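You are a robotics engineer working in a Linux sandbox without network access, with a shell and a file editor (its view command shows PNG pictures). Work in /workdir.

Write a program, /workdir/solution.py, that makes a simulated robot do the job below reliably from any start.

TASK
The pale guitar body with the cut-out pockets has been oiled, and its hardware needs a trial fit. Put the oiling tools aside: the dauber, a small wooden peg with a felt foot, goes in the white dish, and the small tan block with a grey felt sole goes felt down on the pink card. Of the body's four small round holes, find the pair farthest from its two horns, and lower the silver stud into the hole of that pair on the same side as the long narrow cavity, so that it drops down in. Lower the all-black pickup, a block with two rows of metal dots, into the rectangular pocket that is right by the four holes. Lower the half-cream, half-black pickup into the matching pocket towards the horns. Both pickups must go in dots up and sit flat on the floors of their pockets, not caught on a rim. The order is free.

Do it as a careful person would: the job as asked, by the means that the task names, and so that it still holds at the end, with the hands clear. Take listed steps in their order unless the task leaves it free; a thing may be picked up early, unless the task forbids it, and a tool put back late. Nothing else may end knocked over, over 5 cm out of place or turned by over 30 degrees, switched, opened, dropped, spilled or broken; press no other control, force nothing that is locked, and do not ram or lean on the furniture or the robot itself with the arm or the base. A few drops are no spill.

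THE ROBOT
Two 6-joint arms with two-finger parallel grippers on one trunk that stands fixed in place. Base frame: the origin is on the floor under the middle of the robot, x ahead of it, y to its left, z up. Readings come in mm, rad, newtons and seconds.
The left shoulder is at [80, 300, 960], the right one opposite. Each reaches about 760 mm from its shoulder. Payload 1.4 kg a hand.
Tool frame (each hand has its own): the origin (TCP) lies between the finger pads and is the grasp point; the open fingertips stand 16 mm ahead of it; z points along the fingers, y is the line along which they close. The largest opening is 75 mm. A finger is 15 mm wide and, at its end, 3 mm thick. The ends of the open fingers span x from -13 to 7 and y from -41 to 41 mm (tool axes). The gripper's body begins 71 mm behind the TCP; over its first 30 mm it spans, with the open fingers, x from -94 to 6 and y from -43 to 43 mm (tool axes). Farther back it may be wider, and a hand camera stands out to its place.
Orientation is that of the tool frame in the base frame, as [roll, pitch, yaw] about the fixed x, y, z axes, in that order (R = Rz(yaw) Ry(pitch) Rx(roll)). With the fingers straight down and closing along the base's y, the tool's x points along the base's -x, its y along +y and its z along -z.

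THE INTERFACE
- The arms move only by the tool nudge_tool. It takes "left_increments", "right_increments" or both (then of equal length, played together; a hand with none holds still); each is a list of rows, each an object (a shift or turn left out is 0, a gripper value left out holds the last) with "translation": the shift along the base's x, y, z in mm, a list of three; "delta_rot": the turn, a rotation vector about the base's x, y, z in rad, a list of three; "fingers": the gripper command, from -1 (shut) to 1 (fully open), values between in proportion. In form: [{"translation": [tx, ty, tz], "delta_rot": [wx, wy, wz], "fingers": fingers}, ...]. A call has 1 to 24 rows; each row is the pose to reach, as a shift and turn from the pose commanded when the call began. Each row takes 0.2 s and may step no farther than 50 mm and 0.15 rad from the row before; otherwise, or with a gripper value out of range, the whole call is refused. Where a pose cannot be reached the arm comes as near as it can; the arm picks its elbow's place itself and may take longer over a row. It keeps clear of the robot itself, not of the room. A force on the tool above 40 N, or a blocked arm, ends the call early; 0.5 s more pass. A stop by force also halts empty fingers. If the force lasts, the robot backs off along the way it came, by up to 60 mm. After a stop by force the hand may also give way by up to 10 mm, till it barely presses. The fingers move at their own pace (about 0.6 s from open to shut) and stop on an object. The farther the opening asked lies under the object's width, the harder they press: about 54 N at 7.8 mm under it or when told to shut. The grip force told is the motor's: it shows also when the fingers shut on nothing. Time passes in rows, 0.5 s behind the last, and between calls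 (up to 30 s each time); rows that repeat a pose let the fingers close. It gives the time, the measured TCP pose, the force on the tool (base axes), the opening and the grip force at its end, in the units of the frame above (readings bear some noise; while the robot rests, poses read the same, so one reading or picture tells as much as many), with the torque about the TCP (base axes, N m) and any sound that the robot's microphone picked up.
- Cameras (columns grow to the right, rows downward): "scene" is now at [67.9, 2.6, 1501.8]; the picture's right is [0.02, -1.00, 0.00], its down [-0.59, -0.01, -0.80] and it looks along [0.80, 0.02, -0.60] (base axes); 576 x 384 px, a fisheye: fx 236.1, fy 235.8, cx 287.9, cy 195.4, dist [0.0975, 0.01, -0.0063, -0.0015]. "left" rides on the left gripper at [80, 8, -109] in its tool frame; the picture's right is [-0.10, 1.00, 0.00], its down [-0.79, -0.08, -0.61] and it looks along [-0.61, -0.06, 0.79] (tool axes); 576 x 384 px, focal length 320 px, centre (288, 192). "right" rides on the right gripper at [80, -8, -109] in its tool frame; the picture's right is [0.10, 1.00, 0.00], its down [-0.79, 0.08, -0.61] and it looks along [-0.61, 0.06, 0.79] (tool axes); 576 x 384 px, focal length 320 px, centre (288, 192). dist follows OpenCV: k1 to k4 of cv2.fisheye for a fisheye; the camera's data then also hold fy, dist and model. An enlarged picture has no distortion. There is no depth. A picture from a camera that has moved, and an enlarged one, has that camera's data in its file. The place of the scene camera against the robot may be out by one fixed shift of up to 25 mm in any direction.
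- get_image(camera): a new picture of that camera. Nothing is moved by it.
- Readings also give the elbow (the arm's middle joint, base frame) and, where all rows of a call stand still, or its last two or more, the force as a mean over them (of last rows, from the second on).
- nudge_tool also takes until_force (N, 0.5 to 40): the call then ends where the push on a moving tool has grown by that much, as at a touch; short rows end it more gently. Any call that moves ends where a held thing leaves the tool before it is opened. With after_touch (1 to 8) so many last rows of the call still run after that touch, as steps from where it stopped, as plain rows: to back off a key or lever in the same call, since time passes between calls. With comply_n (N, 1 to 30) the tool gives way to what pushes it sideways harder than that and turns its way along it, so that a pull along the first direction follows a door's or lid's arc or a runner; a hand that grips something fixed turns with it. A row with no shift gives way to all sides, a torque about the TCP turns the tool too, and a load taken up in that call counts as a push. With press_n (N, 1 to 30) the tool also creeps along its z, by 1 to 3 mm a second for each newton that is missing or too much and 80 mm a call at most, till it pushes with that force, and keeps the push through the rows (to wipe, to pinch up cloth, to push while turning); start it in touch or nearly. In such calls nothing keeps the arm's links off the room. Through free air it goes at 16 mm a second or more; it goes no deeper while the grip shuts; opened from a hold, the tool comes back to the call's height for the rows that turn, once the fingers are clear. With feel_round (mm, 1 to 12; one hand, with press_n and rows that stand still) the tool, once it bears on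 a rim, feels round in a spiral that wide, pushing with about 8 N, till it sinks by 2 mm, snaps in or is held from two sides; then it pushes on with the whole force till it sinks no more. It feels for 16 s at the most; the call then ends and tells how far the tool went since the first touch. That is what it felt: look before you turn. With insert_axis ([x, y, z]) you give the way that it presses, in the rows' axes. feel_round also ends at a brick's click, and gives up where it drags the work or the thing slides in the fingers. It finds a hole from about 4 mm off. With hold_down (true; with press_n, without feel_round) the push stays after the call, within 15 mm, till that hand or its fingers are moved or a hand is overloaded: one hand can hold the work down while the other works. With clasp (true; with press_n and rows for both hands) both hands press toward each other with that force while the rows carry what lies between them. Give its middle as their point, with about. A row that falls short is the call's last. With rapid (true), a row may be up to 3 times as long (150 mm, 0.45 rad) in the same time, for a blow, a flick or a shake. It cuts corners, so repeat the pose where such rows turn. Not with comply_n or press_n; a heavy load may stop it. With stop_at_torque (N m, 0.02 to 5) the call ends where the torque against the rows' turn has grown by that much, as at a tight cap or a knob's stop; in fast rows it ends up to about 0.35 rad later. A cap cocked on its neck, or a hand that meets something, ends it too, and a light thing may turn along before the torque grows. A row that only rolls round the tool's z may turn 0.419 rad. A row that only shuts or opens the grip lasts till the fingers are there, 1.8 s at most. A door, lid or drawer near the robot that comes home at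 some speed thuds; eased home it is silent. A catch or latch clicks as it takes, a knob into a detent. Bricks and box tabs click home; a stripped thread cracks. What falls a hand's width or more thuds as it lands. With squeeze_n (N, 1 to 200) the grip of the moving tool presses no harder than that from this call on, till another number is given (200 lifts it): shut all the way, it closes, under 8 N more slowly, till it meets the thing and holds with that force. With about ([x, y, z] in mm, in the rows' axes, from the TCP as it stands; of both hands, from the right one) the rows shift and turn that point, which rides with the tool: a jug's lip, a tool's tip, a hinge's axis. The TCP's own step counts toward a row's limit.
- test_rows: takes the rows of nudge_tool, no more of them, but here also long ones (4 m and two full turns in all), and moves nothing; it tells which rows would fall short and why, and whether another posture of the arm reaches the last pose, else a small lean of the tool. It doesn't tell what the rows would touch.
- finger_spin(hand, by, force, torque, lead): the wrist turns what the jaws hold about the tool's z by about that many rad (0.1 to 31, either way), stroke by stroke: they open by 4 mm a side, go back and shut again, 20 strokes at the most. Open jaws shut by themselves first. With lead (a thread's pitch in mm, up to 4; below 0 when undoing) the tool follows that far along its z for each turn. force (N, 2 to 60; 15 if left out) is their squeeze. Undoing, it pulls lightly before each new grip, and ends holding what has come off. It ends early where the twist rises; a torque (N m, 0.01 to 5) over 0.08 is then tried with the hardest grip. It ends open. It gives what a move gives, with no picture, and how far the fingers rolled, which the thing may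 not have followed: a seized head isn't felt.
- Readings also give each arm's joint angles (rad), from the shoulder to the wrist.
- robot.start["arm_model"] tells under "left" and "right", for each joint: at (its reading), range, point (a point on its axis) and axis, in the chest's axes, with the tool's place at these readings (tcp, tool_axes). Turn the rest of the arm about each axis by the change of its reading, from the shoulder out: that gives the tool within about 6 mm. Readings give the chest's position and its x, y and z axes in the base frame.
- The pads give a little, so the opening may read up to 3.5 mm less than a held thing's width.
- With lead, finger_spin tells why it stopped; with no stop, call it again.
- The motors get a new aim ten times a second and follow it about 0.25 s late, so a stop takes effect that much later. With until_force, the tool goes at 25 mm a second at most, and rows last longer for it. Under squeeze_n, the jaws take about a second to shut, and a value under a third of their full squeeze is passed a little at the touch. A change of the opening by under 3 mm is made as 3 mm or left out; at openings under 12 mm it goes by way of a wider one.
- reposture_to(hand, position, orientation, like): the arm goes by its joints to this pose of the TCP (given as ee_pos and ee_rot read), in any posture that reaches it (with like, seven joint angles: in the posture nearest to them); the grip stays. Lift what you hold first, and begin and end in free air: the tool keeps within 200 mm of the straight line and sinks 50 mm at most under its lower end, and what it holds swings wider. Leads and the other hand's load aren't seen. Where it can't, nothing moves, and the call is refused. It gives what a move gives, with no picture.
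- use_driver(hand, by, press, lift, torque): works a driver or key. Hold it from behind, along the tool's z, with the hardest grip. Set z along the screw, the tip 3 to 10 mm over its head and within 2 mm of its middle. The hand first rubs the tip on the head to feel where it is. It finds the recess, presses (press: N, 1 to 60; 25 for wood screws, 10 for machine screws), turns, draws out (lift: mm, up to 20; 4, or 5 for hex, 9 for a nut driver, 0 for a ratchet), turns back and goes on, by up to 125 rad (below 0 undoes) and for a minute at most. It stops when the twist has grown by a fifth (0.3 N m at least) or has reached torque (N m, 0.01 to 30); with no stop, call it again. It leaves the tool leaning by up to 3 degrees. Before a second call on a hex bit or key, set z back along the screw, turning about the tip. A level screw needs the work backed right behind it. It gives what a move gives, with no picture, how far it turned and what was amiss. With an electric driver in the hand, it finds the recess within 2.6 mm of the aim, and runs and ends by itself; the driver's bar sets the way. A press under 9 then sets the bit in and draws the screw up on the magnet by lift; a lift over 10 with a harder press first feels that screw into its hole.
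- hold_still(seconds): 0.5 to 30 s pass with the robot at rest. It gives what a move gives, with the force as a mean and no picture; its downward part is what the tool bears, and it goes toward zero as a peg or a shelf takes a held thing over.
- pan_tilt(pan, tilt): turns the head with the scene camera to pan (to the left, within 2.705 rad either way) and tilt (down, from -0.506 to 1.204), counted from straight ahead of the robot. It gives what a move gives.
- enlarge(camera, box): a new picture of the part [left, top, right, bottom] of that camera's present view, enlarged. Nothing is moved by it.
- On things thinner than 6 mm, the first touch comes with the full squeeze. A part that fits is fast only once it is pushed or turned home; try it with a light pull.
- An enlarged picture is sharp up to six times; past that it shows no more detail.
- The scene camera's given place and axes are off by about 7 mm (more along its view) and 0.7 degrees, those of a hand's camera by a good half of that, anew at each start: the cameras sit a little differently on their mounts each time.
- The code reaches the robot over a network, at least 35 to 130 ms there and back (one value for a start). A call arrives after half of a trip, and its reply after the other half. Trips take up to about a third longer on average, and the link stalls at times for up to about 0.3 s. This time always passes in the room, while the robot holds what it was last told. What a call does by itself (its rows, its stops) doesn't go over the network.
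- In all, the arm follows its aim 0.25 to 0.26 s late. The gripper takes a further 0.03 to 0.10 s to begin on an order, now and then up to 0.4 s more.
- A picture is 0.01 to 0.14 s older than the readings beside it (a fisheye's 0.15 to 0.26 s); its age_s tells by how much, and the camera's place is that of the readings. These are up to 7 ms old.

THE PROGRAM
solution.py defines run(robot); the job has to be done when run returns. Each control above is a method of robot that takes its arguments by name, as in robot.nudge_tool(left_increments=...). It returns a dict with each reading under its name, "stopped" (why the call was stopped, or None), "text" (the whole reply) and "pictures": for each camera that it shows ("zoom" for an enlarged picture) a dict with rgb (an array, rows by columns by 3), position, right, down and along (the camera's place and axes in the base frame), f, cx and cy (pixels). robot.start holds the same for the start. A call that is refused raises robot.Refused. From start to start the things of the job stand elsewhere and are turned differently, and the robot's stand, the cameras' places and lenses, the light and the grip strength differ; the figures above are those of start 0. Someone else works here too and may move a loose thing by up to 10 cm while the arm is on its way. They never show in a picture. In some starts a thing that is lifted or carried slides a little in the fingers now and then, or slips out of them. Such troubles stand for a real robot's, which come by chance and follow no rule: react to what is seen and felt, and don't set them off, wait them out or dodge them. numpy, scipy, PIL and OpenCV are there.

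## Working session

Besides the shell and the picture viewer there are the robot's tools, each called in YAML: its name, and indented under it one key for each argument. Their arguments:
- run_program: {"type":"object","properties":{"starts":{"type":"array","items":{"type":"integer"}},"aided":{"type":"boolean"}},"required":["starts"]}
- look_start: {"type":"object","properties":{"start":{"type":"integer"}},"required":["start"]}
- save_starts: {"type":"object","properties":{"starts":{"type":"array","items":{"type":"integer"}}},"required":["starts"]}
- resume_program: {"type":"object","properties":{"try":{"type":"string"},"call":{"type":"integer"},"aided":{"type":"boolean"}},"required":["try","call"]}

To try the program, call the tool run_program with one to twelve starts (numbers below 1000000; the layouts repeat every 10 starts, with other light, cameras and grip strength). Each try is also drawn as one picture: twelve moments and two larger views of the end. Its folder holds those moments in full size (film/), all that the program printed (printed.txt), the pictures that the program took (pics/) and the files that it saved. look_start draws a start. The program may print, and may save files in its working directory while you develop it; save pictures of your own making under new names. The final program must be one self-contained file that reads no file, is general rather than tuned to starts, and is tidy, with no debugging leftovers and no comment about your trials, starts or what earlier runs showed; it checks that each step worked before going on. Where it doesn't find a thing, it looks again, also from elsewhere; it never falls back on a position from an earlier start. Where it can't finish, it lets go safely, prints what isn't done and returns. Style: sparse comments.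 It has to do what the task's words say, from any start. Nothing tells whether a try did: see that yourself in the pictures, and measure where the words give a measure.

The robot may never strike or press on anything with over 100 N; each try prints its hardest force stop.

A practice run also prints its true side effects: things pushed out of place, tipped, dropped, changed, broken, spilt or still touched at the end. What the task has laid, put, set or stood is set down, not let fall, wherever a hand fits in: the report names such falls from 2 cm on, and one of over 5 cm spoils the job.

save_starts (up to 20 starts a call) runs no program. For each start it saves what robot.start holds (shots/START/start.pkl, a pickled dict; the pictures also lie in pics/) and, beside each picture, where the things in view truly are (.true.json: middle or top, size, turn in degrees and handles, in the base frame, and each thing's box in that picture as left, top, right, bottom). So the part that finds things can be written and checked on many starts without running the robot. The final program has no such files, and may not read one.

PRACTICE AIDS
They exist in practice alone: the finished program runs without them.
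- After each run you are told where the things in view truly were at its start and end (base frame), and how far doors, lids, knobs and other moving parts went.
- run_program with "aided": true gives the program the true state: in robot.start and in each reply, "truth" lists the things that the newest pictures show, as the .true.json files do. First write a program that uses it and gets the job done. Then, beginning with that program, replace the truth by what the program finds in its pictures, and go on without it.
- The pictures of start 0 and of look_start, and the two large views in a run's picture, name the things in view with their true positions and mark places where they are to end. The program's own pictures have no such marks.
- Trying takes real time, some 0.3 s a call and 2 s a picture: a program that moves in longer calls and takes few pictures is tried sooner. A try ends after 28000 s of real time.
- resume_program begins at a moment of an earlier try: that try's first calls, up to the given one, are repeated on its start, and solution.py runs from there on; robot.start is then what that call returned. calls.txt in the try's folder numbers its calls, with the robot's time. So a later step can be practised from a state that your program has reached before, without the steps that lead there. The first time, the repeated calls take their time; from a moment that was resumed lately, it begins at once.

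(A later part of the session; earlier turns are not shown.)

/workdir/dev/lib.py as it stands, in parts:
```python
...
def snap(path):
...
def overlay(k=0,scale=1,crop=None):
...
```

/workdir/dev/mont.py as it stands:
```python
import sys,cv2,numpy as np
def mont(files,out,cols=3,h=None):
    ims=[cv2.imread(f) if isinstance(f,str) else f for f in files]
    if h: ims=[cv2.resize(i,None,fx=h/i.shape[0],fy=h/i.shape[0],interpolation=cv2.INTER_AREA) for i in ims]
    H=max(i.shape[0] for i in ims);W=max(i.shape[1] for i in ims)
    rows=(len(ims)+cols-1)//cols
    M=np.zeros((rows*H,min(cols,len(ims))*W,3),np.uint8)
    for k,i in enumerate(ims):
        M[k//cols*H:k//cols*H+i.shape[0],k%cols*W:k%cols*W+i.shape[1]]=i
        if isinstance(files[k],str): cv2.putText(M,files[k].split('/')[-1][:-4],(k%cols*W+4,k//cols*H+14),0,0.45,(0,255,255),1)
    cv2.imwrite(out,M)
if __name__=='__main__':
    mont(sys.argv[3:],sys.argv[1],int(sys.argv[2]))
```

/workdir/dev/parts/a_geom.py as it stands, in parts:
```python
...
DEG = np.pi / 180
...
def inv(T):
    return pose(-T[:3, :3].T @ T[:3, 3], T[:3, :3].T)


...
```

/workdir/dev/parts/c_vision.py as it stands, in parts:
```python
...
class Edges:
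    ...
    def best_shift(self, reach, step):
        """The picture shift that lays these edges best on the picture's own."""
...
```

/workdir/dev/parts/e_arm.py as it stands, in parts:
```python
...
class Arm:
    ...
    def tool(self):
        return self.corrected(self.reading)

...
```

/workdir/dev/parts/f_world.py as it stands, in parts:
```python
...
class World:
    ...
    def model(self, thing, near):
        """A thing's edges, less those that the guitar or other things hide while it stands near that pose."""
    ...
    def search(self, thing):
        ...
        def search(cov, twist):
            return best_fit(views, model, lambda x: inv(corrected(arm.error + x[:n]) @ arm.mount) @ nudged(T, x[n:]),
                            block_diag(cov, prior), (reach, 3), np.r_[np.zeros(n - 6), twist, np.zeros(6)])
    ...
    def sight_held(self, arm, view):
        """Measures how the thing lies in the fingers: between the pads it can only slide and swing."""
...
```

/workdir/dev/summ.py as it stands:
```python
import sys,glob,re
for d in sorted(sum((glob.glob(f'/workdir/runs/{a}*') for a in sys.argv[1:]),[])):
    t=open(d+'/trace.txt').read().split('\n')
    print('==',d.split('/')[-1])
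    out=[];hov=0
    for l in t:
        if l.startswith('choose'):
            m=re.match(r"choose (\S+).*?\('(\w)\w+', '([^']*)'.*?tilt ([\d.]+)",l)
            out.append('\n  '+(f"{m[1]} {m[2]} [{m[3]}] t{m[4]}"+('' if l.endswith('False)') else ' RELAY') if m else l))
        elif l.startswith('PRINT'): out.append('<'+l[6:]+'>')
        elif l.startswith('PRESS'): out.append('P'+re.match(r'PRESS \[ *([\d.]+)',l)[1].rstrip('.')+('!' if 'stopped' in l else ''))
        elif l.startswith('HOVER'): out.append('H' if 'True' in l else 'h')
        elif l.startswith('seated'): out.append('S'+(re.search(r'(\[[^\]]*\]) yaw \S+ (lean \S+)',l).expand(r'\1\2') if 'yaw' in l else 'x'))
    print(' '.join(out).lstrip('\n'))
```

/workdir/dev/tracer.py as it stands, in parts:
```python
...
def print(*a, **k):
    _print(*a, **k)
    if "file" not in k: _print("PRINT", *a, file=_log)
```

```bash
cd /workdir; ls runs | tail -12; python3 dev/summ.py 040; grep -n -A45 "choose felt block" runs/040*56*/trace.txt | cut -c1-220 | head -80
```

```text
039_start50
039_start51
039_start53
039_start54
040_start44
040_start48
040_start51
040_start52
040_start55
040_start56
040_start57
040_start60
== 040_start44
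  dauber r [0.1 0.1] t42.5 
  felt l [0.0 0.6] t37.5 
  cream r [0.1 0.1] t42.5 H S[ -6.1 -96.8 -16.8]lean 1.8 
  black l [0.0 0.2] t32.5 RELAY 
  black r [0.5 0.5] t55.0 H S[ -2.6   0.8 -17.7]lean 1.0 
  stud r [0.3 0.3] t52.5 H P8 H P8 H P8 H P8 P11! 
  stud l [0.1 0.0] t42.5 P10 P12 P12 P13 S[-46.8  85.  -24.8]lean 0.1 <Everything is in place.>
== 040_start48
  dauber r [0.0 0.0] t35.0 
  felt l [0.0 0.0] t30.0 
  cream r [0.0 0.1] t35.0 H S[ -4.5 -98.  -16.6]lean 0.7 
  black l [0.6 0.3] t45.0 h h h h h h <the black pickup does not go into its pocket> 
  black l [0.9 0.6] t45.0 H S[ -6.4  -0.9 -17.4]lean 0.5 
  stud r [0.1 0.1] t45.0 H P8 P11 
  stud l [0.0 0.0] t30.0 P10 P12 P12 S[-46.5  84.8 -25.2]lean 0.4 <Everything is in place.>
== 040_start51
  dauber r [0.0 0.0] t30.0 
  felt l [0.0 0.1] t30.0 
  cream r [0.0 0.0] t30.0 H S[ -5.1 -97.2 -16.3]lean 0.6 
  black l [0.1 0.3] t30.0 RELAY 
  black r [0.1 0.1] t40.0 H S[ -4.3  -0.2 -17.1]lean 0.8 
  stud r [0.1 0.1] t40.0 H P8 P11 
  stud l [0.0 0.0] t37.5 P10 S[-46.9  85.4 -25.1]lean 0.3 <Everything is in place.>
== 040_start52
  dauber r [0.0 0.0] t30.0 
  felt l [0.0 0.0] t30.0 
  cream r [0.0 0.0] t30.0 H S[ -4.3 -96.7 -16.5]lean 0.7 
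  black l [0.5 0.8] t52.5 H S[ -4.3   1.6 -17.7]lean 1.0 
  stud r [0.1 0.1] t40.0 H P8 P11 
  stud l [0.0 0.0] t32.5 P10 P12 S[-47.   85.2 -24.9]lean 0.7 <Everything is in place.>
== 040_start55
  dauber r [0.0 0.0] t35.0 
  felt l [0.0 0.6] t32.5 <the felt block is not where it was> 
  felt l [0.4 0.9] t37.5 
  cream r [0.0 0.0] t30.0 <the right arm was stopped: stopped in row 4 (right hand): the held thing left the tool; the commanded pose is now the measured one> <the cream and black pickup slipped out of the fingers> 
  cream r [0.3 0.3] t30.0 H S[ -5.4 -97.9 -16.4]lean 0.7 
  black l [0.1 0.3] t30.0 RELAY 
  black r [0.1 0.1] t40.0 H S[ -4.3   0.1 -17.7]lean 1.0 
  stud r [0.1 0.1] t40.0 H P8 h P8 P11 
  stud l [0.1 0.0] t40.0 P10 P12 P12 P13 P13 P14 S[-46.3  84.9 -24.3]lean 0.7 
  stud l [0.7 0.0] t37.5 P10 P12 S[-46.9  84.5 -25.2]lean 0.4 <Everything is in place.>
== 040_start56
  dauber r [0.1 0.1] t40.0 
  felt l [0.1 0.1] t40.0 <the felt block does not go down> <the felt block does not go down> <the felt block does not go down> <the felt block does not go down> 
  felt l [0.4 0.4] t40.0 
  cream r [0.0 0.0] t35.0 H S[ -5.4 -98.2 -16.6]lean 0.6 
  black l [0.7 0.7] t47.5 RELAY 
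  black r [0.1 0.1] t42.5 H S[ -6.5  -0.9 -14.9]lean 1.0 
  choose black pickup no arm can bring the black pickup to its place <no arm can bring the black pickup to its place> 
  choose black pickup no arm can bring the black pickup to its place <no arm can bring the black pickup to its place> 
  choose black pickup no arm can bring the black pickup to its place <no arm can bring the black pickup to its place> 
  choose black pickup no arm can bring the black pickup to its place <no arm can bring the black pickup to its place> 
  choose black pickup no arm can bring the black pickup to its place <no arm can bring the black pickup to its place> 
  choose black pickup no arm can bring the black pickup to its place <no arm can bring the black pickup to its place> 
  stud r [0.1 0.1] t42.5 H P8 H P8 P11 
  stud r [0.1 0.0] t42.5 P10 P12 P12 P13 P13 S[-46.3  85.1 -24.2]lean 0.3 
  stud r [0.7 0.0] t40.0 P10 S[-47.5  84.5 -24.9]lean 0.4 <Not in place: black pickup>
== 040_start57
  dauber r [0.0 0.0] t35.0 
  felt l [0.0 0.2] t30.0 
  cream r [0.0 0.0] t35.0 H S[ -4.3 -97.4 -16.3]lean 0.6 
  black l [0.7 0.8] t55.0 H S[ -5.5   2.6 -17.8]lean 1.0 
  stud r [0.1 0.1] t45.0 H P8 P11 
  stud l [0.0 0.0] t35.0 P10 P12 P12 P13 P13 P14 S[-46.7  86.2 -21.7]lean 0.4 
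  stud l [0.0 0.0] t35.0 P10 S[-46.4  85.6 -25.1]lean 0.3 <Everything is in place.>
== 040_start60
  dauber r [0.2 0.2] t50.0 
  felt l [0.1 0.2] t37.5 
  cream r [0.1 0.1] t42.5 H S[  -5.8 -100.9  -16.5]lean 0.5 
  black l [0.5 0.3] t40.0 RELAY 
  black r [0.3 0.3] t50.0 H S[ -5.5   0.2 -16.8]lean 0.4 
  stud r [0.2 0.2] t50.0 H P8 P11! 
  stud l [0.1 0.0] t42.5 P10 P12 P12 S[-47.   85.4 -25. ]lean 0.2 <Everything is in place.>
69:choose felt block ('left', '0.1 0.1', '[-41.2 197.6  27.4] head -1.0 tilt 40.0 roll -0.0', '[ 14.7 456.4 -12.6] head -2.5 tilt 40.0 roll -0.0', False)
70-    send l 24 t 98.6 miss [-1.8 -0.3  0.6] gap 75.0 F [-3.2, 0.7, -0.4] room 0.63 [-68.6 364.6 101.4] head 12.4 tilt 38.4 roll -0.3  
71-    send l 8 t 100.8 miss [-0.1 -0.9  1.4] gap 75.0 F [-9.9, 5.3, -5.0] room 0.36 [-63.2 199.2  84.4] head -0.7 tilt 39.9 roll -0.3  
72-  guitar True #29 share 1.00 hits 267 moved(cam) [ 1.6  1.6 -1.9] [-0.2  0.2 -0.2] tool [-60.7 197.6  83.1] head -0.9 tilt 39.7 roll -0.1
73-  thing felt block #30 share 0.87 hits 324 moved(cam) [-0.6  0.4 -1.4] [ 0.1 -0.6  0.2] [-36.7 196.8  -0. ] yaw 88.4 lean 0.0 True 
74-    send l 4 t 102.5 miss [ 0.8  2.8 -3.8] gap 75.0 F [0.1, -0.5, 0.8] room 0.48 [-53.1 197.6  52.3] head -1.6 tilt 39.6 roll 0.4  
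75-    send l 4 t 103.9 miss [ 1.  -0.7  0.7] gap 75.0 F [2.9, -2.2, 0.7] room 0.49 [-50.3 196.5  50.6] head -1.5 tilt 40.2 roll 0.1  
76-  thing felt block #31 share 0.81 hits 328 moved(cam) [-0.1  0.5 -1.1] [ 0.2  0.8 -0.3] [-37.4 196.8  -0. ] yaw 89.3 lean 0.0 True 
77-    send l 4 t 105.6 miss [-0.3  0.8  1.3] gap 75.0 F [1.3, -0.8, 2.1] room 0.54 [-44.9 197.6  32.7] head -0.9 tilt 40.0 roll -0.2  
78-  thing felt block #32 share 0.83 hits 349 moved(cam) [-0.1 -0.4 -0.2] [ 0.2  0.9 -0.2] [-37.5 196.8  -0. ] yaw 90.2 lean 0.0 True 
79-    send l 4 t 107.2 miss [-0.3 -2.6 -0.7] gap 75.0 F [-6.6, 3.5, -2.9] room 0.53 [-42.8 196.9  27.8] head -0.3 tilt 39.9 roll -0.3  
80-    send l 2 t 108.8 miss [ 1.5 -0.8  1.1] gap 59.1 F [1.7, -0.1, 0.9] room 0.53 [-41.2 196.1  28.8] head 0.0 tilt 40.4 roll -0.2  
81-take ok
82-    send l 4 t 110.4 miss [-2.1  1.5 -1.9] gap 59.1 F [-12.3, 6.2, -5.5] room 0.36 [-43.3 197.6  59.9] head 0.0 tilt 40.1 roll -0.1  
83-    send l 13 t 113.8 miss [1.7 4.2 0.1] gap 58.9 F [-8.8, -1.0, -2.9] room 0.34 [ 10.2 458.1  61.9] head -2.3 tilt 39.6 roll -0.4  
84-    send l 4 t 115.2 miss [-1.  -3.1 -4.3] gap 58.9 F [0.0, 1.4, -0.9] room 0.66 [  6.9 456.5   1.5] head -2.4 tilt 39.4 roll -0.4  
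85-  held #33 share 0.53 hits 168 moved(cam) [-0.3 -0.9 -1.4] [ 0.4  0.1 -0.3] [ 10.3 456.1 -26.9] yaw 88.2 lean 1.0 pad in thing [-0.  -1.7 24. ] 
86-  guitar True #34 share 1.00 hits 26 moved(cam) [ 0.3 -3.3  0. ] [0.1 0.  0.1] tool [  7.7 455.9   3.8] head -2.4 tilt 39.4 roll -0.5
87-LOOK felt b along -9.05 across -1.54 over 15.43 rot [-0.5  0.9  0.2] elev 25 slide [ 1.4 -0.  -0.4  0.1  0.4 -0.3]
88-  thing pink card #35 share 1.00 hits 203 moved(cam) [-1.   3.3 -0.2] [ 0.2 -0.1  0.5] [ 21.8 453.  -42. ] yaw 87.4 lean 0.0 True 
89-    send l 4 t 117.5 miss [-1.2  0.   3.3] gap 58.9 F [-6.2, 0.1, -1.2] room 0.66 [ 14.8 453.5  -1. ] head -2.7 tilt 40.5 roll -0.2  
90-    send l 4 t 118.9 miss [ 1.1 -0.4 -0.2] gap 58.9 F [-10.4, -0.9, -1.7] room 0.65 [ 18.4 452.9  -5. ] head -2.7 tilt 40.6 roll 0.1  
91-    send l 4 t 120.2 miss [1.9 1.5 7. ] gap 58.9 F [-1.2, -0.6, 3.0] room 0.66 [ 20.  452.4  -6.2] head -2.5 tilt 41.1 roll 0.1  
92-    send l 4 t 121.6 miss [3.1 0.5 6.8] gap 58.9 F [-3.8, -1.6, 3.8] room 0.66 [ 21.1 453.1  -6.4] head -2.6 tilt 41.3 roll 0.2  
93-    send l 4 t 123.0 miss [ 3.1 -0.4  6.6] gap 58.9 F [2.7, -0.6, 5.8] room 0.67 [ 21.  453.4  -6.7] head -2.5 tilt 41.5 roll 0.2  
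94-    send l 4 t 124.4 miss [3.1 0.5 6.2] gap 58.9 F [2.8, -0.4, 7.8] room 0.67 [ 21.1 453.1  -7.1] head -2.8 tilt 41.5 roll 0.1  
95-    send l 4 t 125.7 miss [3.2 0.  5.9] gap 58.9 F [-1.1, -0.7, 8.0] room 0.67 [ 21.1 453.2  -7.3] head -2.7 tilt 41.4 roll 0.0  
96-    send l 4 t 127.1 miss [3.  0.2 5.5] gap 58.9 F [-4.5, -1.2, 6.7] room 0.66 [ 20.9 453.4  -7.7] head -2.5 tilt 41.3 roll 0.0  
97-    send l 4 t 128.5 miss [3.  0.2 5.2] gap 58.9 F [-2.1, 0.4, 9.4] room 0.67 [ 20.9 453.4  -8.1] head -2.6 tilt 41.4 roll 0.1  
98-    send l 4 t 129.8 miss [2.8 0.2 4.8] gap 58.9 F [-4.1, -1.5, 7.9] room 0.67 [ 20.7 453.4  -8.4] head -2.7 tilt 41.3 roll 0.1  
99-set_down the felt block does not go down
100-put the felt block does not go down
101-PRINT the felt block does not go down
102-    send l 4 t 133.1 miss [-22.3  -1.8 -47.3] gap 58.9 F [5.5, -0.7, 1.4] room 0.40 [ -2.3 451.9  17.2] head -2.5 tilt 32.9 roll -0.9  
103-    send l 6 t 134.9 miss [ -0.6  -0.  -11.9] gap 58.9 F [6.9, 0.6, 1.3] room 0.35 [ 15.4 453.1  42.6] head -2.7 tilt 38.3 roll -0.3  
104-    send l 4 t 136.3 miss [ 0.3 -0.3  0.8] gap 58.9 F [14.8, 1.6, 4.4] room 0.33 [ 20.  453.1  60.2] head -2.5 tilt 41.0 roll -0.1  
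105-    send l 13 t 139.5 miss [-2.9 -3.1 -3.6] gap 58.9 F [-5.2, 3.1, -2.1] room 0.32 [-43.3 196.4  60.1] head -0.6 tilt 39.4 roll 0.1  
106-    send l 4 t 140.8 miss [-1.9  0.6 -4.9] gap 58.9 F [6.6, -3.1, 2.7] room 0.45 [-43.3 197.4  41.5] head -0.3 tilt 39.8 roll 0.2  
107-    send l 4 t 142.2 miss [ 0.5  1.4 -0. ] gap 58.9 F [7.3, -3.5, 2.3] room 0.48 [-41.8 197.2  35.8] head -0.3 tilt 40.1 roll 0.0  
108-    send l 4 t 143.6 miss [ 0.5 -0.5  9. ] gap 58.9 F [6.7, -3.3, 3.4] room 0.51 [-40.9 196.3  35.8] head -0.3 tilt 40.9 roll -0.4  
109-    send l 4 t 145.0 miss [ 0.7 -0.4  8.3] gap 58.9 F [-1.8, 0.6, 4.6] room 0.54 [-40.7 196.4  35. ] head -0.5 tilt 41.5 roll -0.5  
110-    send l 4 t 146.4 miss [ 1.1 -0.3  7.9] gap 58.9 F [-7.5, 2.6, 1.1] room 0.53 [-40.7 195.4  34.7] head -0.5 tilt 41.3 roll -0.6  
111-    send l 4 t 147.8 miss [ 1.6 -1.6  7. ] gap 58.9 F [1.8, -2.3, 9.2] room 0.53 [-39.7 195.1  33.8] head -0.6 tilt 41.3 roll -0.4  
112-    send l 4 t 149.2 miss [ 2.  -1.6  6.9] gap 58.9 F [1.9, -1.9, 10.2] room 0.54 [-39.3 195.1  33.6] head -0.6 tilt 41.5 roll -0.6  
113-    send l 4 t 150.5 miss [ 2.8 -1.3  6.4] gap 58.9 F [-6.4, 2.0, 6.0] room 0.52 [-38.5 195.4  33.2] head -0.2 tilt 41.3 roll -0.5  
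114-    send l 4 t 151.9 miss [ 3.3 -1.4  6.3] gap 58.9 F [-0.2, -1.7, 11.0] room 0.53 [-38.  195.3  33. ] head -0.5 tilt 41.5 roll -0.4  
--
166:choose felt block ('left', '0.4 0.4', '[-40.7 197.4  31.5] head -0.8 tilt 40.0 roll -0.0', '[ 16.1 456.7 -12.6] head -2.5 tilt 40.0 roll -0.0', False)
167-    send l 24 t 217.4 miss [ 0.1 -3.3  0.6] gap 75.0 F [-7.3, 1.4, -5.6] room 0.61 [-65.2 359.9 104.4] head 11.8 tilt 38.5 roll -0.4  
168-    send l 8 t 219.6 miss [-0.5  1.   0.6] gap 75.0 F [-8.7, 6.2, -5.3] room 0.34 [-61.1 197.9  87.7] head -0.9 tilt 40.2 roll 0.2  
169-  guitar True #44 share 1.00 hits 263 moved(cam) [0.1 0.2 0.5] [-0.2  0.1 -0.1] tool [-61.  197.9  88.2] head -1.0 tilt 40.0 roll 0.3
170-  thing felt block #45 share 0.90 hits 323 moved(cam) [ 0.2 -2.9  2.4] [ 0.6 -0.3  0.2] [-31.  196.7   4.1] yaw 89.0 lean 1.2 True 
171-    send l 4 t 222.6 miss [0.9 3.2 1.5] gap 75.0 F [-0.1, -1.2, 2.1] room 0.40 [-48.6 197.7  62.6] head -1.0 tilt 39.8 roll -0.1  
172-    send l 4 t 223.9 miss [-0.1 -0.6 -2.7] gap 75.0 F [-4.8, 2.3, -0.8] room 0.43 [-46.3 196.6  52.6] head -1.0 tilt 39.8 roll -0.0  
173-  thing felt block #46 share 0.87 hits 345 moved(cam) [-0.5 -1.  -0.5] [ 0.2 -0.2 -0.1] [-31.1 196.6   4.1] yaw 88.9 lean 1.2 True 
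174-    send l 4 t 225.8 miss [-1.1 -1.7  2.7] gap 75.0 F [-0.3, -0.2, 1.7] room 0.47 [-39.8 195.3  38.3] head -0.9 tilt 40.1 roll -0.0  
175-  thing felt block #47 share 0.80 hits 335 moved(cam) [-0.5 -0.9 -0.4] [ 1.  -1.7  0.1] [-30.7 196.6   4.1] yaw 87.5 lean 1.2 True 
176-    send l 4 t 228.8 miss [ 1.7  1.2 -1.1] gap 75.0 F [-9.5, 4.1, -2.1] room 0.47 [-35.5 197.8  31.9] head -2.0 tilt 40.5 roll -0.1  
177-    send l 4 t 230.2 miss [-0.2 -0.1 -0.2] gap 75.0 F [-3.0, 1.9, -1.8] room 0.46 [-36.3 198.1  31.4] head -2.3 tilt 40.2 roll 0.2  
178-    send l 4 t 231.6 miss [-0.1 -0.4 -0.1] gap 75.0 F [-2.1, 0.6, -0.9] room 0.46 [-36.6 197.4  31.4] head -2.6 tilt 40.0 roll -0.0  
179-    send l 2 t 233.2 miss [-0.1 -0.3 -0.3] gap 59.2 F [-3.2, 2.1, -0.5] room 0.46 [-36.7 197.1  31.1] head -2.7 tilt 39.9 roll -0.1  
180-take ok
181-    send l 4 t 234.8 miss [-1.   0.6 -0.3] gap 59.2 F [-10.2, 4.2, -4.7] room 0.28 [-37.7 197.7  61. ] head -2.7 tilt 39.7 roll -0.1  
182-    send l 13 t 238.2 miss [-0.2  2.2 -0.9] gap 59.2 F [-14.6, -1.6, -5.1] room 0.30 [  9.6 457.3  60.4] head -2.5 tilt 38.6 roll 0.4  
183-    send l 4 t 239.5 miss [-0.1 -1.2 -5. ] gap 59.2 F [1.5, 0.7, 0.6] room 0.60 [  9.4 456.8   0.4] head -2.7 tilt 38.2 roll 0.4  
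184-  held #48 share 0.73 hits 219 moved(cam) [0.2 1.5 1.1] [-0.5  0.5  0. ] [ 15.9 456.5 -25.8] yaw 87.8 lean 0.2 pad in thing [ 0.   1.  21.7] 
185-  guitar False #49 share 1.00 hits 21 moved(cam) [-0.3  1.7 -0.9] [-0.2 -0.1 -0.2] tool [  9.4 456.8   0.4] head -2.7 tilt 38.2 roll 0.4
186-LOOK felt b along -5.91 across -0.43 over 14.22 rot [0.1 0.1 0.2] elev 25 slide [-1.7 -0.  -0.2 -0.4 -0.5 -0.3]
187-  thing pink card #50 share 0.99 hits 200 moved(cam) [-3.3  2.9  1.6] [-0.2 -0.2  0.3] [ 23.  452.8 -42. ] yaw 87.3 lean 0.0 True 
188-    send l 4 t 242.1 miss [-0.4 -1.7  3.3] gap 59.2 F [-7.2, 0.5, -2.0] room 0.59 [ 14.4 453.9  -3.4] head -2.9 tilt 38.5 roll 0.3  
189-    send l 4 t 243.5 miss [0.1 0.3 0.2] gap 59.2 F [-5.6, -0.1, -0.7] room 0.58 [ 16.2 453.6  -6.8] head -2.9 tilt 38.5 roll 0.3  
190-    send l 4 t 244.8 miss [1.5 0.2 1.1] gap 59.2 F [-5.4, 0.8, 2.1] room 0.60 [ 18.  453.4 -14.3] head -2.5 tilt 38.7 roll 0.4  
191-set_down ok
192-    send l 2 t 246.0 miss [ 0.  -0.6 -0.5] gap 71.2 F [-2.7, 0.5, 0.3] room 0.60 [ 18.  452.8 -14.8] head -2.6 tilt 38.6 roll 0.4  
193-    send l 4 t 247.4 miss [ 0.7  1.8 -2.4] gap 71.2 F [5.7, 0.3, -0.9] room 0.57 [  9.6 452.    7.9] head -2.7 tilt 38.3 roll 0.3  
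194-put ok
195-    send l 4 t 248.8 miss [-0.2  0.4  0.1] gap 71.2 F [-2.8, -1.2, -2.9] room 0.48 [ -9.3 453.1  58. ] head -2.7 tilt 38.0 roll 0.3  
196-    send l 21 t 253.5 miss [-2.2 -1.7  0. ] gap 71.2 F [3.4, 2.6, 1.2] room 0.93 [-307.9  663.4  153.1] head 50.5 tilt 33.1 roll -2.3  
197-survey #51 share 1.00 hits 1356 moved(cam) [ 0. -0.  0.] [ 0. -0. -0.] [ 635.7 -100.2  942. ] 
198-inspect dauber #52 share 0.97 hits 100 moved(cam) [ 0.  0. -0.] [-0.  0. -0.] [  15.9 -274.7  -38.5] yaw -17.5 lean 0.0
```

```bash
cd /workdir; ls runs/040_start56 | head -20; ls runs/040_start56 | grep -E "03[2-5]"; cat dev/reg.py | head -60; cat dev/lib.py
```

```text
calls.txt
film
film.png
fit_001_survey.jpg
fit_002_inspect.jpg
fit_004_inspect.jpg
fit_006_inspect.jpg
fit_008_inspect.jpg
fit_012_guitar.jpg
fit_013_guitar.jpg
fit_014_guitar.jpg
fit_015_thing.jpg
fit_016_thing.jpg
fit_017_thing.jpg
fit_018_held.jpg
fit_019_guitar.jpg
fit_020_thing.jpg
fit_021_survey.jpg
fit_029_guitar.jpg
fit_030_thing.jpg
fit_032_thing.jpg
fit_033_held.jpg
fit_034_guitar.jpg
fit_035_thing.jpg
snap_032.pkl
snap_033.pkl
snap_034.pkl
snap_035.pkl
from lib import *
import re,multiprocessing as mp
cv2.setNumThreads(1)
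import lib
def one(job):
    path,old=job
    name,w,a,k=snap(path)
    res=[]
    f0=lib.fit
    def f(*aa,**kk):
        r=f0(*aa,**kk);res.append(r);return r
    lib.fit=f
    try: getattr(w,name)(*a,**k)
    except Failed: pass
    finally: lib.fit=f0
    b=max(res,key=lambda r:r.hits)
    return path,name,old,b.share,b.hits,len(res),[round(r.share,2) for r in res]
if __name__=='__main__':
    lim=float(sys.argv[1]);jobs=[]
    for d in sorted(sum((glob.glob(f'/workdir/runs/{a}*') for a in sys.argv[2:]),[])):
        for l in open(d+'/trace.txt'):
            m=re.match(r'\s+(guitar|thing|held).*?#(\d+) share ([\d.]+) hits (\d+)',l)
            if m and float(m[3])<lim and int(m[4])>0: jobs.append((f'{d}/snap_{int(m[2]):03d}.pkl',(float(m[3]),int(m[4]))))
    with mp.Pool() as P:
        for r in P.imap(one,jobs): print(r[0][14:-4].replace('snap_',''),r[1][6:],r[2],'-> %.2f %d'%r[3:5],r[6][:8])
import glob,sys,pickle
sys.path.insert(0,'/workdir/dev')
for f in sorted(glob.glob('/workdir/dev/parts/*.py')): exec(compile(open(f).read(),f,'exec'))
from mont import mont
np.set_printoptions(precision=2,suppress=True,linewidth=200)
def draw(view,edges,im=None,colour=(0,0,255),n=0):
    im=view.rgb[...,::-1].copy() if im is None else im
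    for u,nn in zip(edges.pixels,edges.normals):
        cv2.circle(im,tuple((u*16).astype(int)),10,colour,-1,cv2.LINE_AA,4)
        if n: cv2.line(im,tuple((u*16).astype(int)),tuple(((u+n*nn)*16).astype(int)),colour,1,cv2.LINE_AA,4)
    return im
import json,os
from PIL import Image
def load(path):
    p=json.load(open(path[:-4]+'.json'));p['rgb']=np.array(Image.open(path).convert('RGB'));return p
def zooms(run): return [load(f) for f in sorted(glob.glob(f'/workdir/runs/{run}/pics/*_zoom.png'))]
TRUTH=pickle.load(open('/workdir/dev/truth.pkl','rb'))

def _view(v):
    _,png,f,c,told,hid=v
    view=View(dict(rgb=cv2.imdecode(np.frombuffer(png,np.uint8),1),f=f,cx=c[0]+.5,cy=c[1]+.5,position=told[:3,3],right=told[:3,0],down=told[:3,1],along=told[:3,2]))
    view.hidden=cv2.imdecode(np.frombuffer(hid,np.uint8),0);return view
def snap(path):
    d=pickle.load(open(path,'rb'));w=World(None);w.guitar,w.eye_errors[0.0]=d["guitar"],d["eye_error"]
    T={t.name:t for t in w.things}
    for n,x in d['things'].items(): T[n].T=x
    def un(v):
        if isinstance(v,list): return [un(x) for x in v]
        if isinstance(v,tuple) and v and isinstance(v[0],str):
            if v[0]=='view': return _view(v)
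            if v[0]=='thing': return T[v[1]]
            if v[0]=='arm':
                a=Arm.__new__(Arm);a.side=v[1];a.sign=1 if v[1]=='left' else -1;a.shoulder=np.array([60.,300*a.sign,960]);a.state=v[3];a.play=0.;a.calibrated=True;a.slack=np.zeros(6)
                for k,x in v[2].items(): setattr(a,k,un(x))
                return a
        return v
    return d['name'],w,un(d['args']),d['kw']
LAST=[]
_fit0=fit
def fit(views, model, place, prior, reaches, shift=None, start=None):
    r=_fit0(views, model, place, prior, reaches, shift, start);LAST[:]=[views,model,place(r.x),r,place(np.zeros(len(r.x)))];return r
def overlay(k=0,scale=1,crop=None):
    views,model,T,r,T0=LAST;v=views[k];e=model(v,T)
    im=cv2.resize(v.rgb[...,::-1],None,fx=scale,fy=scale,interpolation=cv2.INTER_CUBIC)
    if len(e.points)>2:
        sc=v.f/apply(T,e.points)[:,2];miss,con=e.search(max(2,round(.7*np.median(sc))))
        ok=(con>1.2)&(np.abs(miss)<np.maximum(1.3,.5*sc))
        for u,o in zip(e.pixels,ok): cv2.circle(im,tuple((((u+.5)*scale-.5)*16).astype(int)),14,(0,200,0) if o else (0,0,255),-1,cv2.LINE_AA,4)
    if crop:
        lo=np.maximum((e.pixels.min(0)-15)*scale,0).astype(int);hi=((e.pixels.max(0)+15)*scale).astype(int);im=im[lo[1]:hi[1],lo[0]:hi[0]]
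    return im
```

View /workdir/runs/040_start56/fit_033_held.jpg

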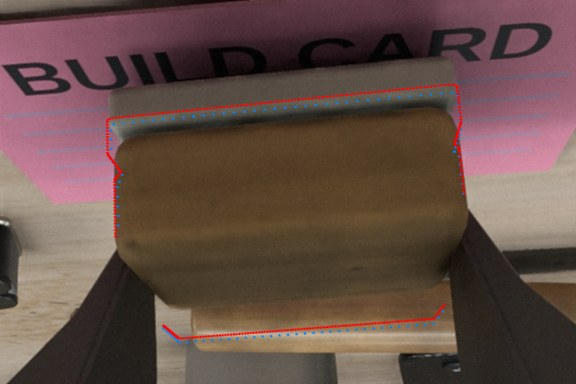

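```bash
cd /workdir/dev; cat > t18.py <<'E'
from lib import *
import lib
name,w,a,k=snap(sys.argv[1])
arm,view=a
print(view.f,int(8*view.f/140))
f0=lib.fit;ims=[]
def f(*aa,**kk):
    r=f0(*aa,**kk);print(r.share,r.hits,r.x[:3],r.x[3:]/DEG,aa[4][:1],aa[5]);ims.append(overlay());return r
lib.fit=f
T=inv(arm.mount)@arm.hold
e=w.model(arm.held,arm.tool@arm.hold)(view,T)
print(e.best_shift(int(8*view.f/140),3),e.best_shift(60,3))
w.sight_held(arm,view)
cv2.imwrite('/workdir/m.png',np.vstack([np.hstack(ims[:2]),np.hstack(ims[2:4])]) if len(ims)>3 else np.hstack(ims))
E
python3 t18.py ../runs/040_start56/snap_033.pkl
```

```text
779.0 44
[-3. -6.] [-3. -6.]
0.5299684542586751 168 [ 1.44 -0.01 -0.4 ] [ 0.08  0.43 -0.26] [8] (44, 3)
0.48242811501597443 151 [-0.76  0.25 -0.21] [ 0.17  0.99 -0.12] [8] None
0.483974358974359 151 [-0.36  0.24 -1.37] [ 0.16  0.59 -0.12] [24] (44, 3)
0.49032258064516127 152 [-0.39  0.27 -1.35] [ 0.15  0.44 -0.11] [24] None
0.5299684542586751 168 [ 1.44 -0.01 -0.4 ] [ 0.08  0.43 -0.26] [8] (44, 3)
0.48242811501597443 151 [-0.76  0.25 -0.21] [ 0.17  0.99 -0.12] [8] None
0.483974358974359 151 [-0.36  0.24 -1.37] [ 0.16  0.59 -0.12] [24] (44, 3)
0.49032258064516127 152 [-0.39  0.27 -1.35] [ 0.15  0.44 -0.11] [24] None
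```

```bash
cd /workdir; python3 - <<'E'
import glob,re,numpy as np
for d in sorted(glob.glob('runs/03[5-9]*')+glob.glob('runs/04*')):
    try: t=open(d+'/trace.txt').read().split('\n')
    except: continue
    last=None
    for i,l in enumerate(t):
        if l.startswith('take ok'): last=np.zeros(6);first=True
        if l.startswith('LOOK') and last is not None and 'slide' in l:
            s=np.array(re.search(r'slide \[([^\]]*)\]',l)[1].split(),float)
            sh=re.search(r'share ([\d.]+)',t[i-2])
            if np.linalg.norm((s-last)[:3])>2.6 or np.abs((s-last)[3:]).max()>4: print(d[5:],i,l[5:11],'first' if first else '',s,sh and sh[1])
            last=s;first=False
E
```

```text
035_start20 67 stud a  [-1.6 -0.2  1.3  0.6 -0.1 -0.7] 0.75
035_start20 102 stud a  [-3.3 -0.2 -0.5  0.4 -1.  -0.4] 0.95
035_start20 596 stud a  [-4.3  0.1  2.4  0.4 -2.2 -0.5] 0.87
037_start30 218 black  first [ 4.7  0.1  4.2 -0.2  2.5  0. ] 0.59
037_start30 267 black  first [ 4.7  0.   4.1 -0.3  3.9 -0.1] 0.57
037_start30 271 black   [ 0.1  0.5  0.2 -0.8  1.1 -1.1] 0.61
037_start32 178 black  first [-2.4 -0.3 -2.2 -0.3 -0.6 -0.8] 0.89
037_start33 186 black   [ 5.  -0.1  1.5  0.5  2.1  0.4] 0.65
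038_start36 248 black  first [ 3.8 -0.3  3.  -0.2  1.3 -0.1] 0.84
038_start36 287 black  first [ 2.3 -0.1  1.8 -0.3  0.4 -0.5] 0.92
038_start38 191 black   [ 1.4  0.1  1.2 -0.3  1.1 -0.1] 0.96
038_start42 79 felt b first [-0.   0.   3.   0.2  1.5  0.2] 0.93
039_start40 458 stud a first [-1.7 -0.  -2.4 -0.2 -0.5  0.2] 1.00
039_start41 300 black   [ 3.4 -0.4  1.5  1.   2.2  0.5] 0.76
039_start41 304 black   [ 0.  -0.  -0.4 -0.   0.  -0.4] 0.94
039_start44 84 felt b first [-2.4 -0.1 -1.  -0.3  1.2 -0.6] 0.91
039_start48 339 black  first [ 1.2  0.1  2.4 -0.2  2.4  0.5] 0.86
039_start48 383 black  first [ 2.7 -0.1  2.2  0.4  1.  -0.1] 0.65
039_start50 87 felt b first [ 2.6 -0.3  1.3  0.2 -0.4  0.1] 0.85
039_start50 237 black  first [ 5.  -0.1  2.7  0.2  3.5 -0.5] 0.65
039_start50 241 black   [ 0.5  0.2 -0.9  0.1 -0.1 -1.2] 0.71
039_start51 87 felt b first [-2.2 -0.1 -2.5  0.2 -0.7  0.6] 0.87
040_start48 263 black   [-0.8  0.1 -2.9 -0.4 -4.   0.1] 0.82
040_start48 267 black   [ 0.2  0.1 -0.8 -0.2  0.3 -0.2] 0.94
040_start48 284 black   [ 0.5 -0.3 -0.6  0.7  1.   0.5] 0.71
040_start48 312 black   [ 2.3  0.1  0.9 -0.2  0.9 -0.1] 0.91
040_start48 333 black   [ 2.   0.   1.3 -0.3  0.8 -0. ] 0.92
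040_start48 345 black   [ 2.5 -0.   1.2  0.2  1.8  0.1] 0.67
040_start48 403 black   [ 0.8  0.1 -0.9 -0.6 -4.   0.1] 0.80
040_start48 407 black   [ 2.2  0.1  1.  -0.2  0.9 -0.1] 0.94
040_start48 411 black   [ 1.2  0.1 -1.3 -0.5 -3.6  0.3] 0.80
040_start48 415 black   [ 2.2  0.1  1.1 -0.2  0.9 -0.1] 0.84
040_start48 419 black   [ 1.3 -0.1 -1.4  0.2 -3.3  0.4] 0.79
040_start48 423 black   [ 2.1  0.1  1.1 -0.3  0.9 -0. ] 0.89
040_start48 435 black   [ 2.1  0.1  1.2 -0.2  0.9 -0.1] 0.95
040_start48 503 black   [-1.7 -0.1 -2.4  0.  -4.3  0.2] 0.81
040_start52 199 black  first [ 3.8 -0.   0.9  0.5  2.4  0.4] 0.74
040_start52 216 black   [ 5.6 -0.3  2.6  0.8  4.1  0.6] 0.76
040_start55 50 dauber first [-0.7  0.6 -3.3  0.3  0.2 -0.1] 0.53
040_start55 234 black  first [ 2.8 -0.   4.3 -0.4 -1.1 -0.5] 0.64
040_start56 222 cream  first [ 2.8 -0.1  2.6  0.1  0.7 -0.3] 0.97
```

```bash
cd /workdir; sed -n '255,290p' runs/040_start48/trace.txt | grep -E "held|LOOK" | cut -c1-200; sed -n '197,218p' runs/040_start52/trace.txt | grep -E "held|LOOK" | cut -c1-200;  sed -n '230,236p' runs/040_start55/trace.txt | grep -E "held|LOOK" | cut -c1-200; sed -n '47,51p' runs/040_start55/trace.txt | grep -E "held|LOOK" | cut -c1-200; cat dev/mont.py
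```

```text
LOOK black  along -0.13 across -2.17 over 5.87 rot [-0.3 -1.3 -0.8] elev 16 slide [-0.3 -0.2 -2.3  0.5 -2.4  0.2]
  held #110 share 0.81 hits 215 moved(cam) [ 0.1  0.3 -0.9] [0.2 0.4 0.1] [-7.5  1.4  2.8] yaw -178.9 lean 2.4 pad in thing [-0.6  0.1 18.7] 
LOOK black  along -0.96 across -0.41 over 2.82 rot [0.1 2.4 0.5] elev 17 slide [ 0.2  0.1 -0.9 -0.4  0.2 -0.2]
  held #112 share 0.82 hits 207 moved(cam) [ 0.3  2.6 -0.5] [-4.   0.6  0.5] [-5.7  2.8  1.6] yaw -179.2 lean 3.4 pad in thing [-1.1  0.1 16.4] 
LOOK black  along 0.95 across 2.23 over 0.27 rot [ 0.8 -3.2  0.3] elev 15 slide [-0.8  0.1 -2.9 -0.4 -4.   0.1]
  held #114 share 0.94 hits 249 moved(cam) [ 0.1  0.3 -0.8] [ 0.3  0.3 -0. ] [-8.2  0.5  1.8] yaw -179.3 lean 3.4 pad in thing [-0.5  0.1 18.7] 
LOOK black  along -1.47 across -1.19 over 2.71 rot [-0.4  3.3  0.2] elev 18 slide [ 0.2  0.1 -0.8 -0.2  0.3 -0.2]
  held #116 share 0.75 hits 190 moved(cam) [-0.   2.3 -1.1] [-3.2 -0.3  0.4] [-6.2  2.7  3.6] yaw 179.7 lean 2.4 pad in thing [-1.5 -0.2 16.6] 
LOOK black  along 0.31 across 1.25 over 2.96 rot [-0.  -2.3 -0.9] elev 16 slide [-0.4 -0.2 -3.   0.3 -3.2  0.5]
  held #118 share 0.70 hits 183 moved(cam) [ 0.1  0.2 -1. ] [ 0.4  0.3 -0.1] [-8.2  1.4  4.1] yaw -178.9 lean 2.8 pad in thing [-0.6  0.1 18.8] 
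LOOK black  along -0.86 across 0.69 over 5.08 rot [-0.3  2.7  0.7] elev 18 slide [ 0.3  0.1 -0.8 -0.2  0.4 -0.2]
  held #120 share 0.75 hits 189 moved(cam) [ 0.2  2.3 -0.4] [-3.3  0.3  0.5] [-4.7  2.3  1.7] yaw -179.3 lean 3.0 pad in thing [-0.9 -0.1 16.8] 
LOOK black  along -1.23 across 0.42 over 0.75 rot [ 0.5 -2.8  0.1] elev 15 slide [-0.7 -0.1 -2.5 -0.2 -3.4  0.2]
  held #122 share 0.71 hits 186 moved(cam) [-0.5 -0.  -1.1] [ 1.  -0.9 -0.1] [-6.4 -0.5  2.3] yaw 179.5 lean 3.2 pad in thing [-0.6 -0.4 19.1] 
LOOK black  along -1.94 across -1.89 over 2.98 rot [-0.6  3.  -1. ] elev 17 slide [ 0.5 -0.3 -0.6  0.7  1.   0.5]
  held #124 share 0.93 hits 254 moved(cam) [-0.1 -2.4 -0.6] [0.9 0.1 0.1] [-3.1  2.7 -2.1] yaw -178.8 lean 1.3 pad in thing [-0.4  0.  21.5] 
LOOK black  along 0.94 across 1.92 over -3.32 rot [0.5 1.3 0.7] elev 17 slide [ 2.1  0.   1.2 -0.2  0.9 -0. ]
  held #84 share 0.74 hits 218 moved(cam) [-0.5 -3.6 -2.5] [ 2.4 -0.8 -0.2] [-17.6   0.3   5.7] yaw -0.5 lean 3.6 pad in thing [ 1.5  0.1 25. ] 
LOOK black  along -10.58 across 0.73 over 0.62 rot [ 1.   3.8 -1.2] elev 13 slide [ 3.8 -0.   0.9  0.5  2.4  0.4]
  held #86 share 0.90 hits 252 moved(cam) [-0.5 -2.8 -2.7] [ 3.6 -0.9 -0.7] [-9.1  0.9  1.5] yaw -0.2 lean 2.3 pad in thing [ 1.2 -0.  24.2] 
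LOOK black  along -2.91 across -0.88 over 1.29 rot [ 0.1  2.2 -0.8] elev 10 slide [ 3.   0.1  0.7  0.8  3.7 -0. ]
  held #88 share 0.90 hits 251 moved(cam) [-0.3 -2.9 -2.6] [ 3.7 -0.7 -0.1] [-5.5  1.   3.8] yaw 0.7 lean 0.9 pad in thing [ 1.1  0.  24.3] 
LOOK black  along 0.19 across 0.11 over 3.67 rot [0.6 0.6 0.2] elev 8 slide [3.1 0.  0.8 0.2 3.8 0.4]
  held #90 share 0.86 hits 243 moved(cam) [-0.3 -2.9 -2.6] [ 3.7 -0.6 -0.1] [-5.4  1.2 -3.1] yaw 0.7 lean 0.7 pad in thing [ 1.   0.  24.3] 
LOOK black  along 0.36 across 0.49 over -2.80 rot [0.5 0.6 0.2] elev 8 slide [ 3.  -0.   0.9  0.2  3.8  0.3]
  held #92 share 0.76 hits 217 moved(cam) [-0.9 -5.9 -2.9] [ 4.  -1.2 -0.3] [-6.1  2.1 -9.4] yaw 0.1 lean 1.2 pad in thing [ 0.9  0.3 27.4] 
LOOK black  along -0.90 across 0.14 over -9.36 rot [ 0.5  1.1 -0.4] elev 10 slide [ 5.6 -0.3  2.6  0.8  4.1  0.6]
  held #99 share 0.64 hits 333 moved(cam) [-0.2 -4.7  2.1] [-1.   0.7 -0.1] [-116.5  150.4   11.1] yaw 19.8 lean 1.1 pad in thing [ 0.9  0.  24.3] 
LOOK black  along -4.37 across -0.89 over 10.33 rot [ 0.6 -0.5  0.9] elev 34 slide [ 2.8 -0.   4.3 -0.4 -1.1 -0.5]
  held #18 share 0.53 hits 104 moved(cam) [ 0.3  2.6 -2.4] [ 0.3 -0.1 -0.3] [  10.4 -374.3    8.4] yaw -29.9 lean 0.9 pad in thing [ 1.9 -0.1 50.5] 
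LOOK dauber along -6.63 across -0.79 over 14.11 rot [-0.2  0.8 -0.7] elev 35 slide [-0.7  0.6 -3.3  0.3  0.2 -0.1]
import sys,cv2,numpy as np
def mont(files,out,cols=3,h=None):
    ims=[cv2.imread(f) if isinstance(f,str) else f for f in files]
    if h: ims=[cv2.resize(i,None,fx=h/i.shape[0],fy=h/i.shape[0],interpolation=cv2.INTER_AREA) for i in ims]
    H=max(i.shape[0] for i in ims);W=max(i.shape[1] for i in ims)
    rows=(len(ims)+cols-1)//cols
    M=np.zeros((rows*H,min(cols,len(ims))*W,3),np.uint8)
    for k,i in enumerate(ims):
        M[k//cols*H:k//cols*H+i.shape[0],k%cols*W:k%cols*W+i.shape[1]]=i
        if isinstance(files[k],str): cv2.putText(M,files[k].split('/')[-1][:-4],(k%cols*W+4,k//cols*H+14),0,0.45,(0,255,255),1)
    cv2.imwrite(out,M)
if __name__=='__main__':
    mont(sys.argv[3:],sys.argv[1],int(sys.argv[2]))
```

```bash
cd /workdir; python3 dev/mont.py m.png 3 runs/040_start48/fit_{110,112,114,116}_held.jpg runs/040_start55/fit_{099,018}_held.jpg
```

```text
(no output)
```

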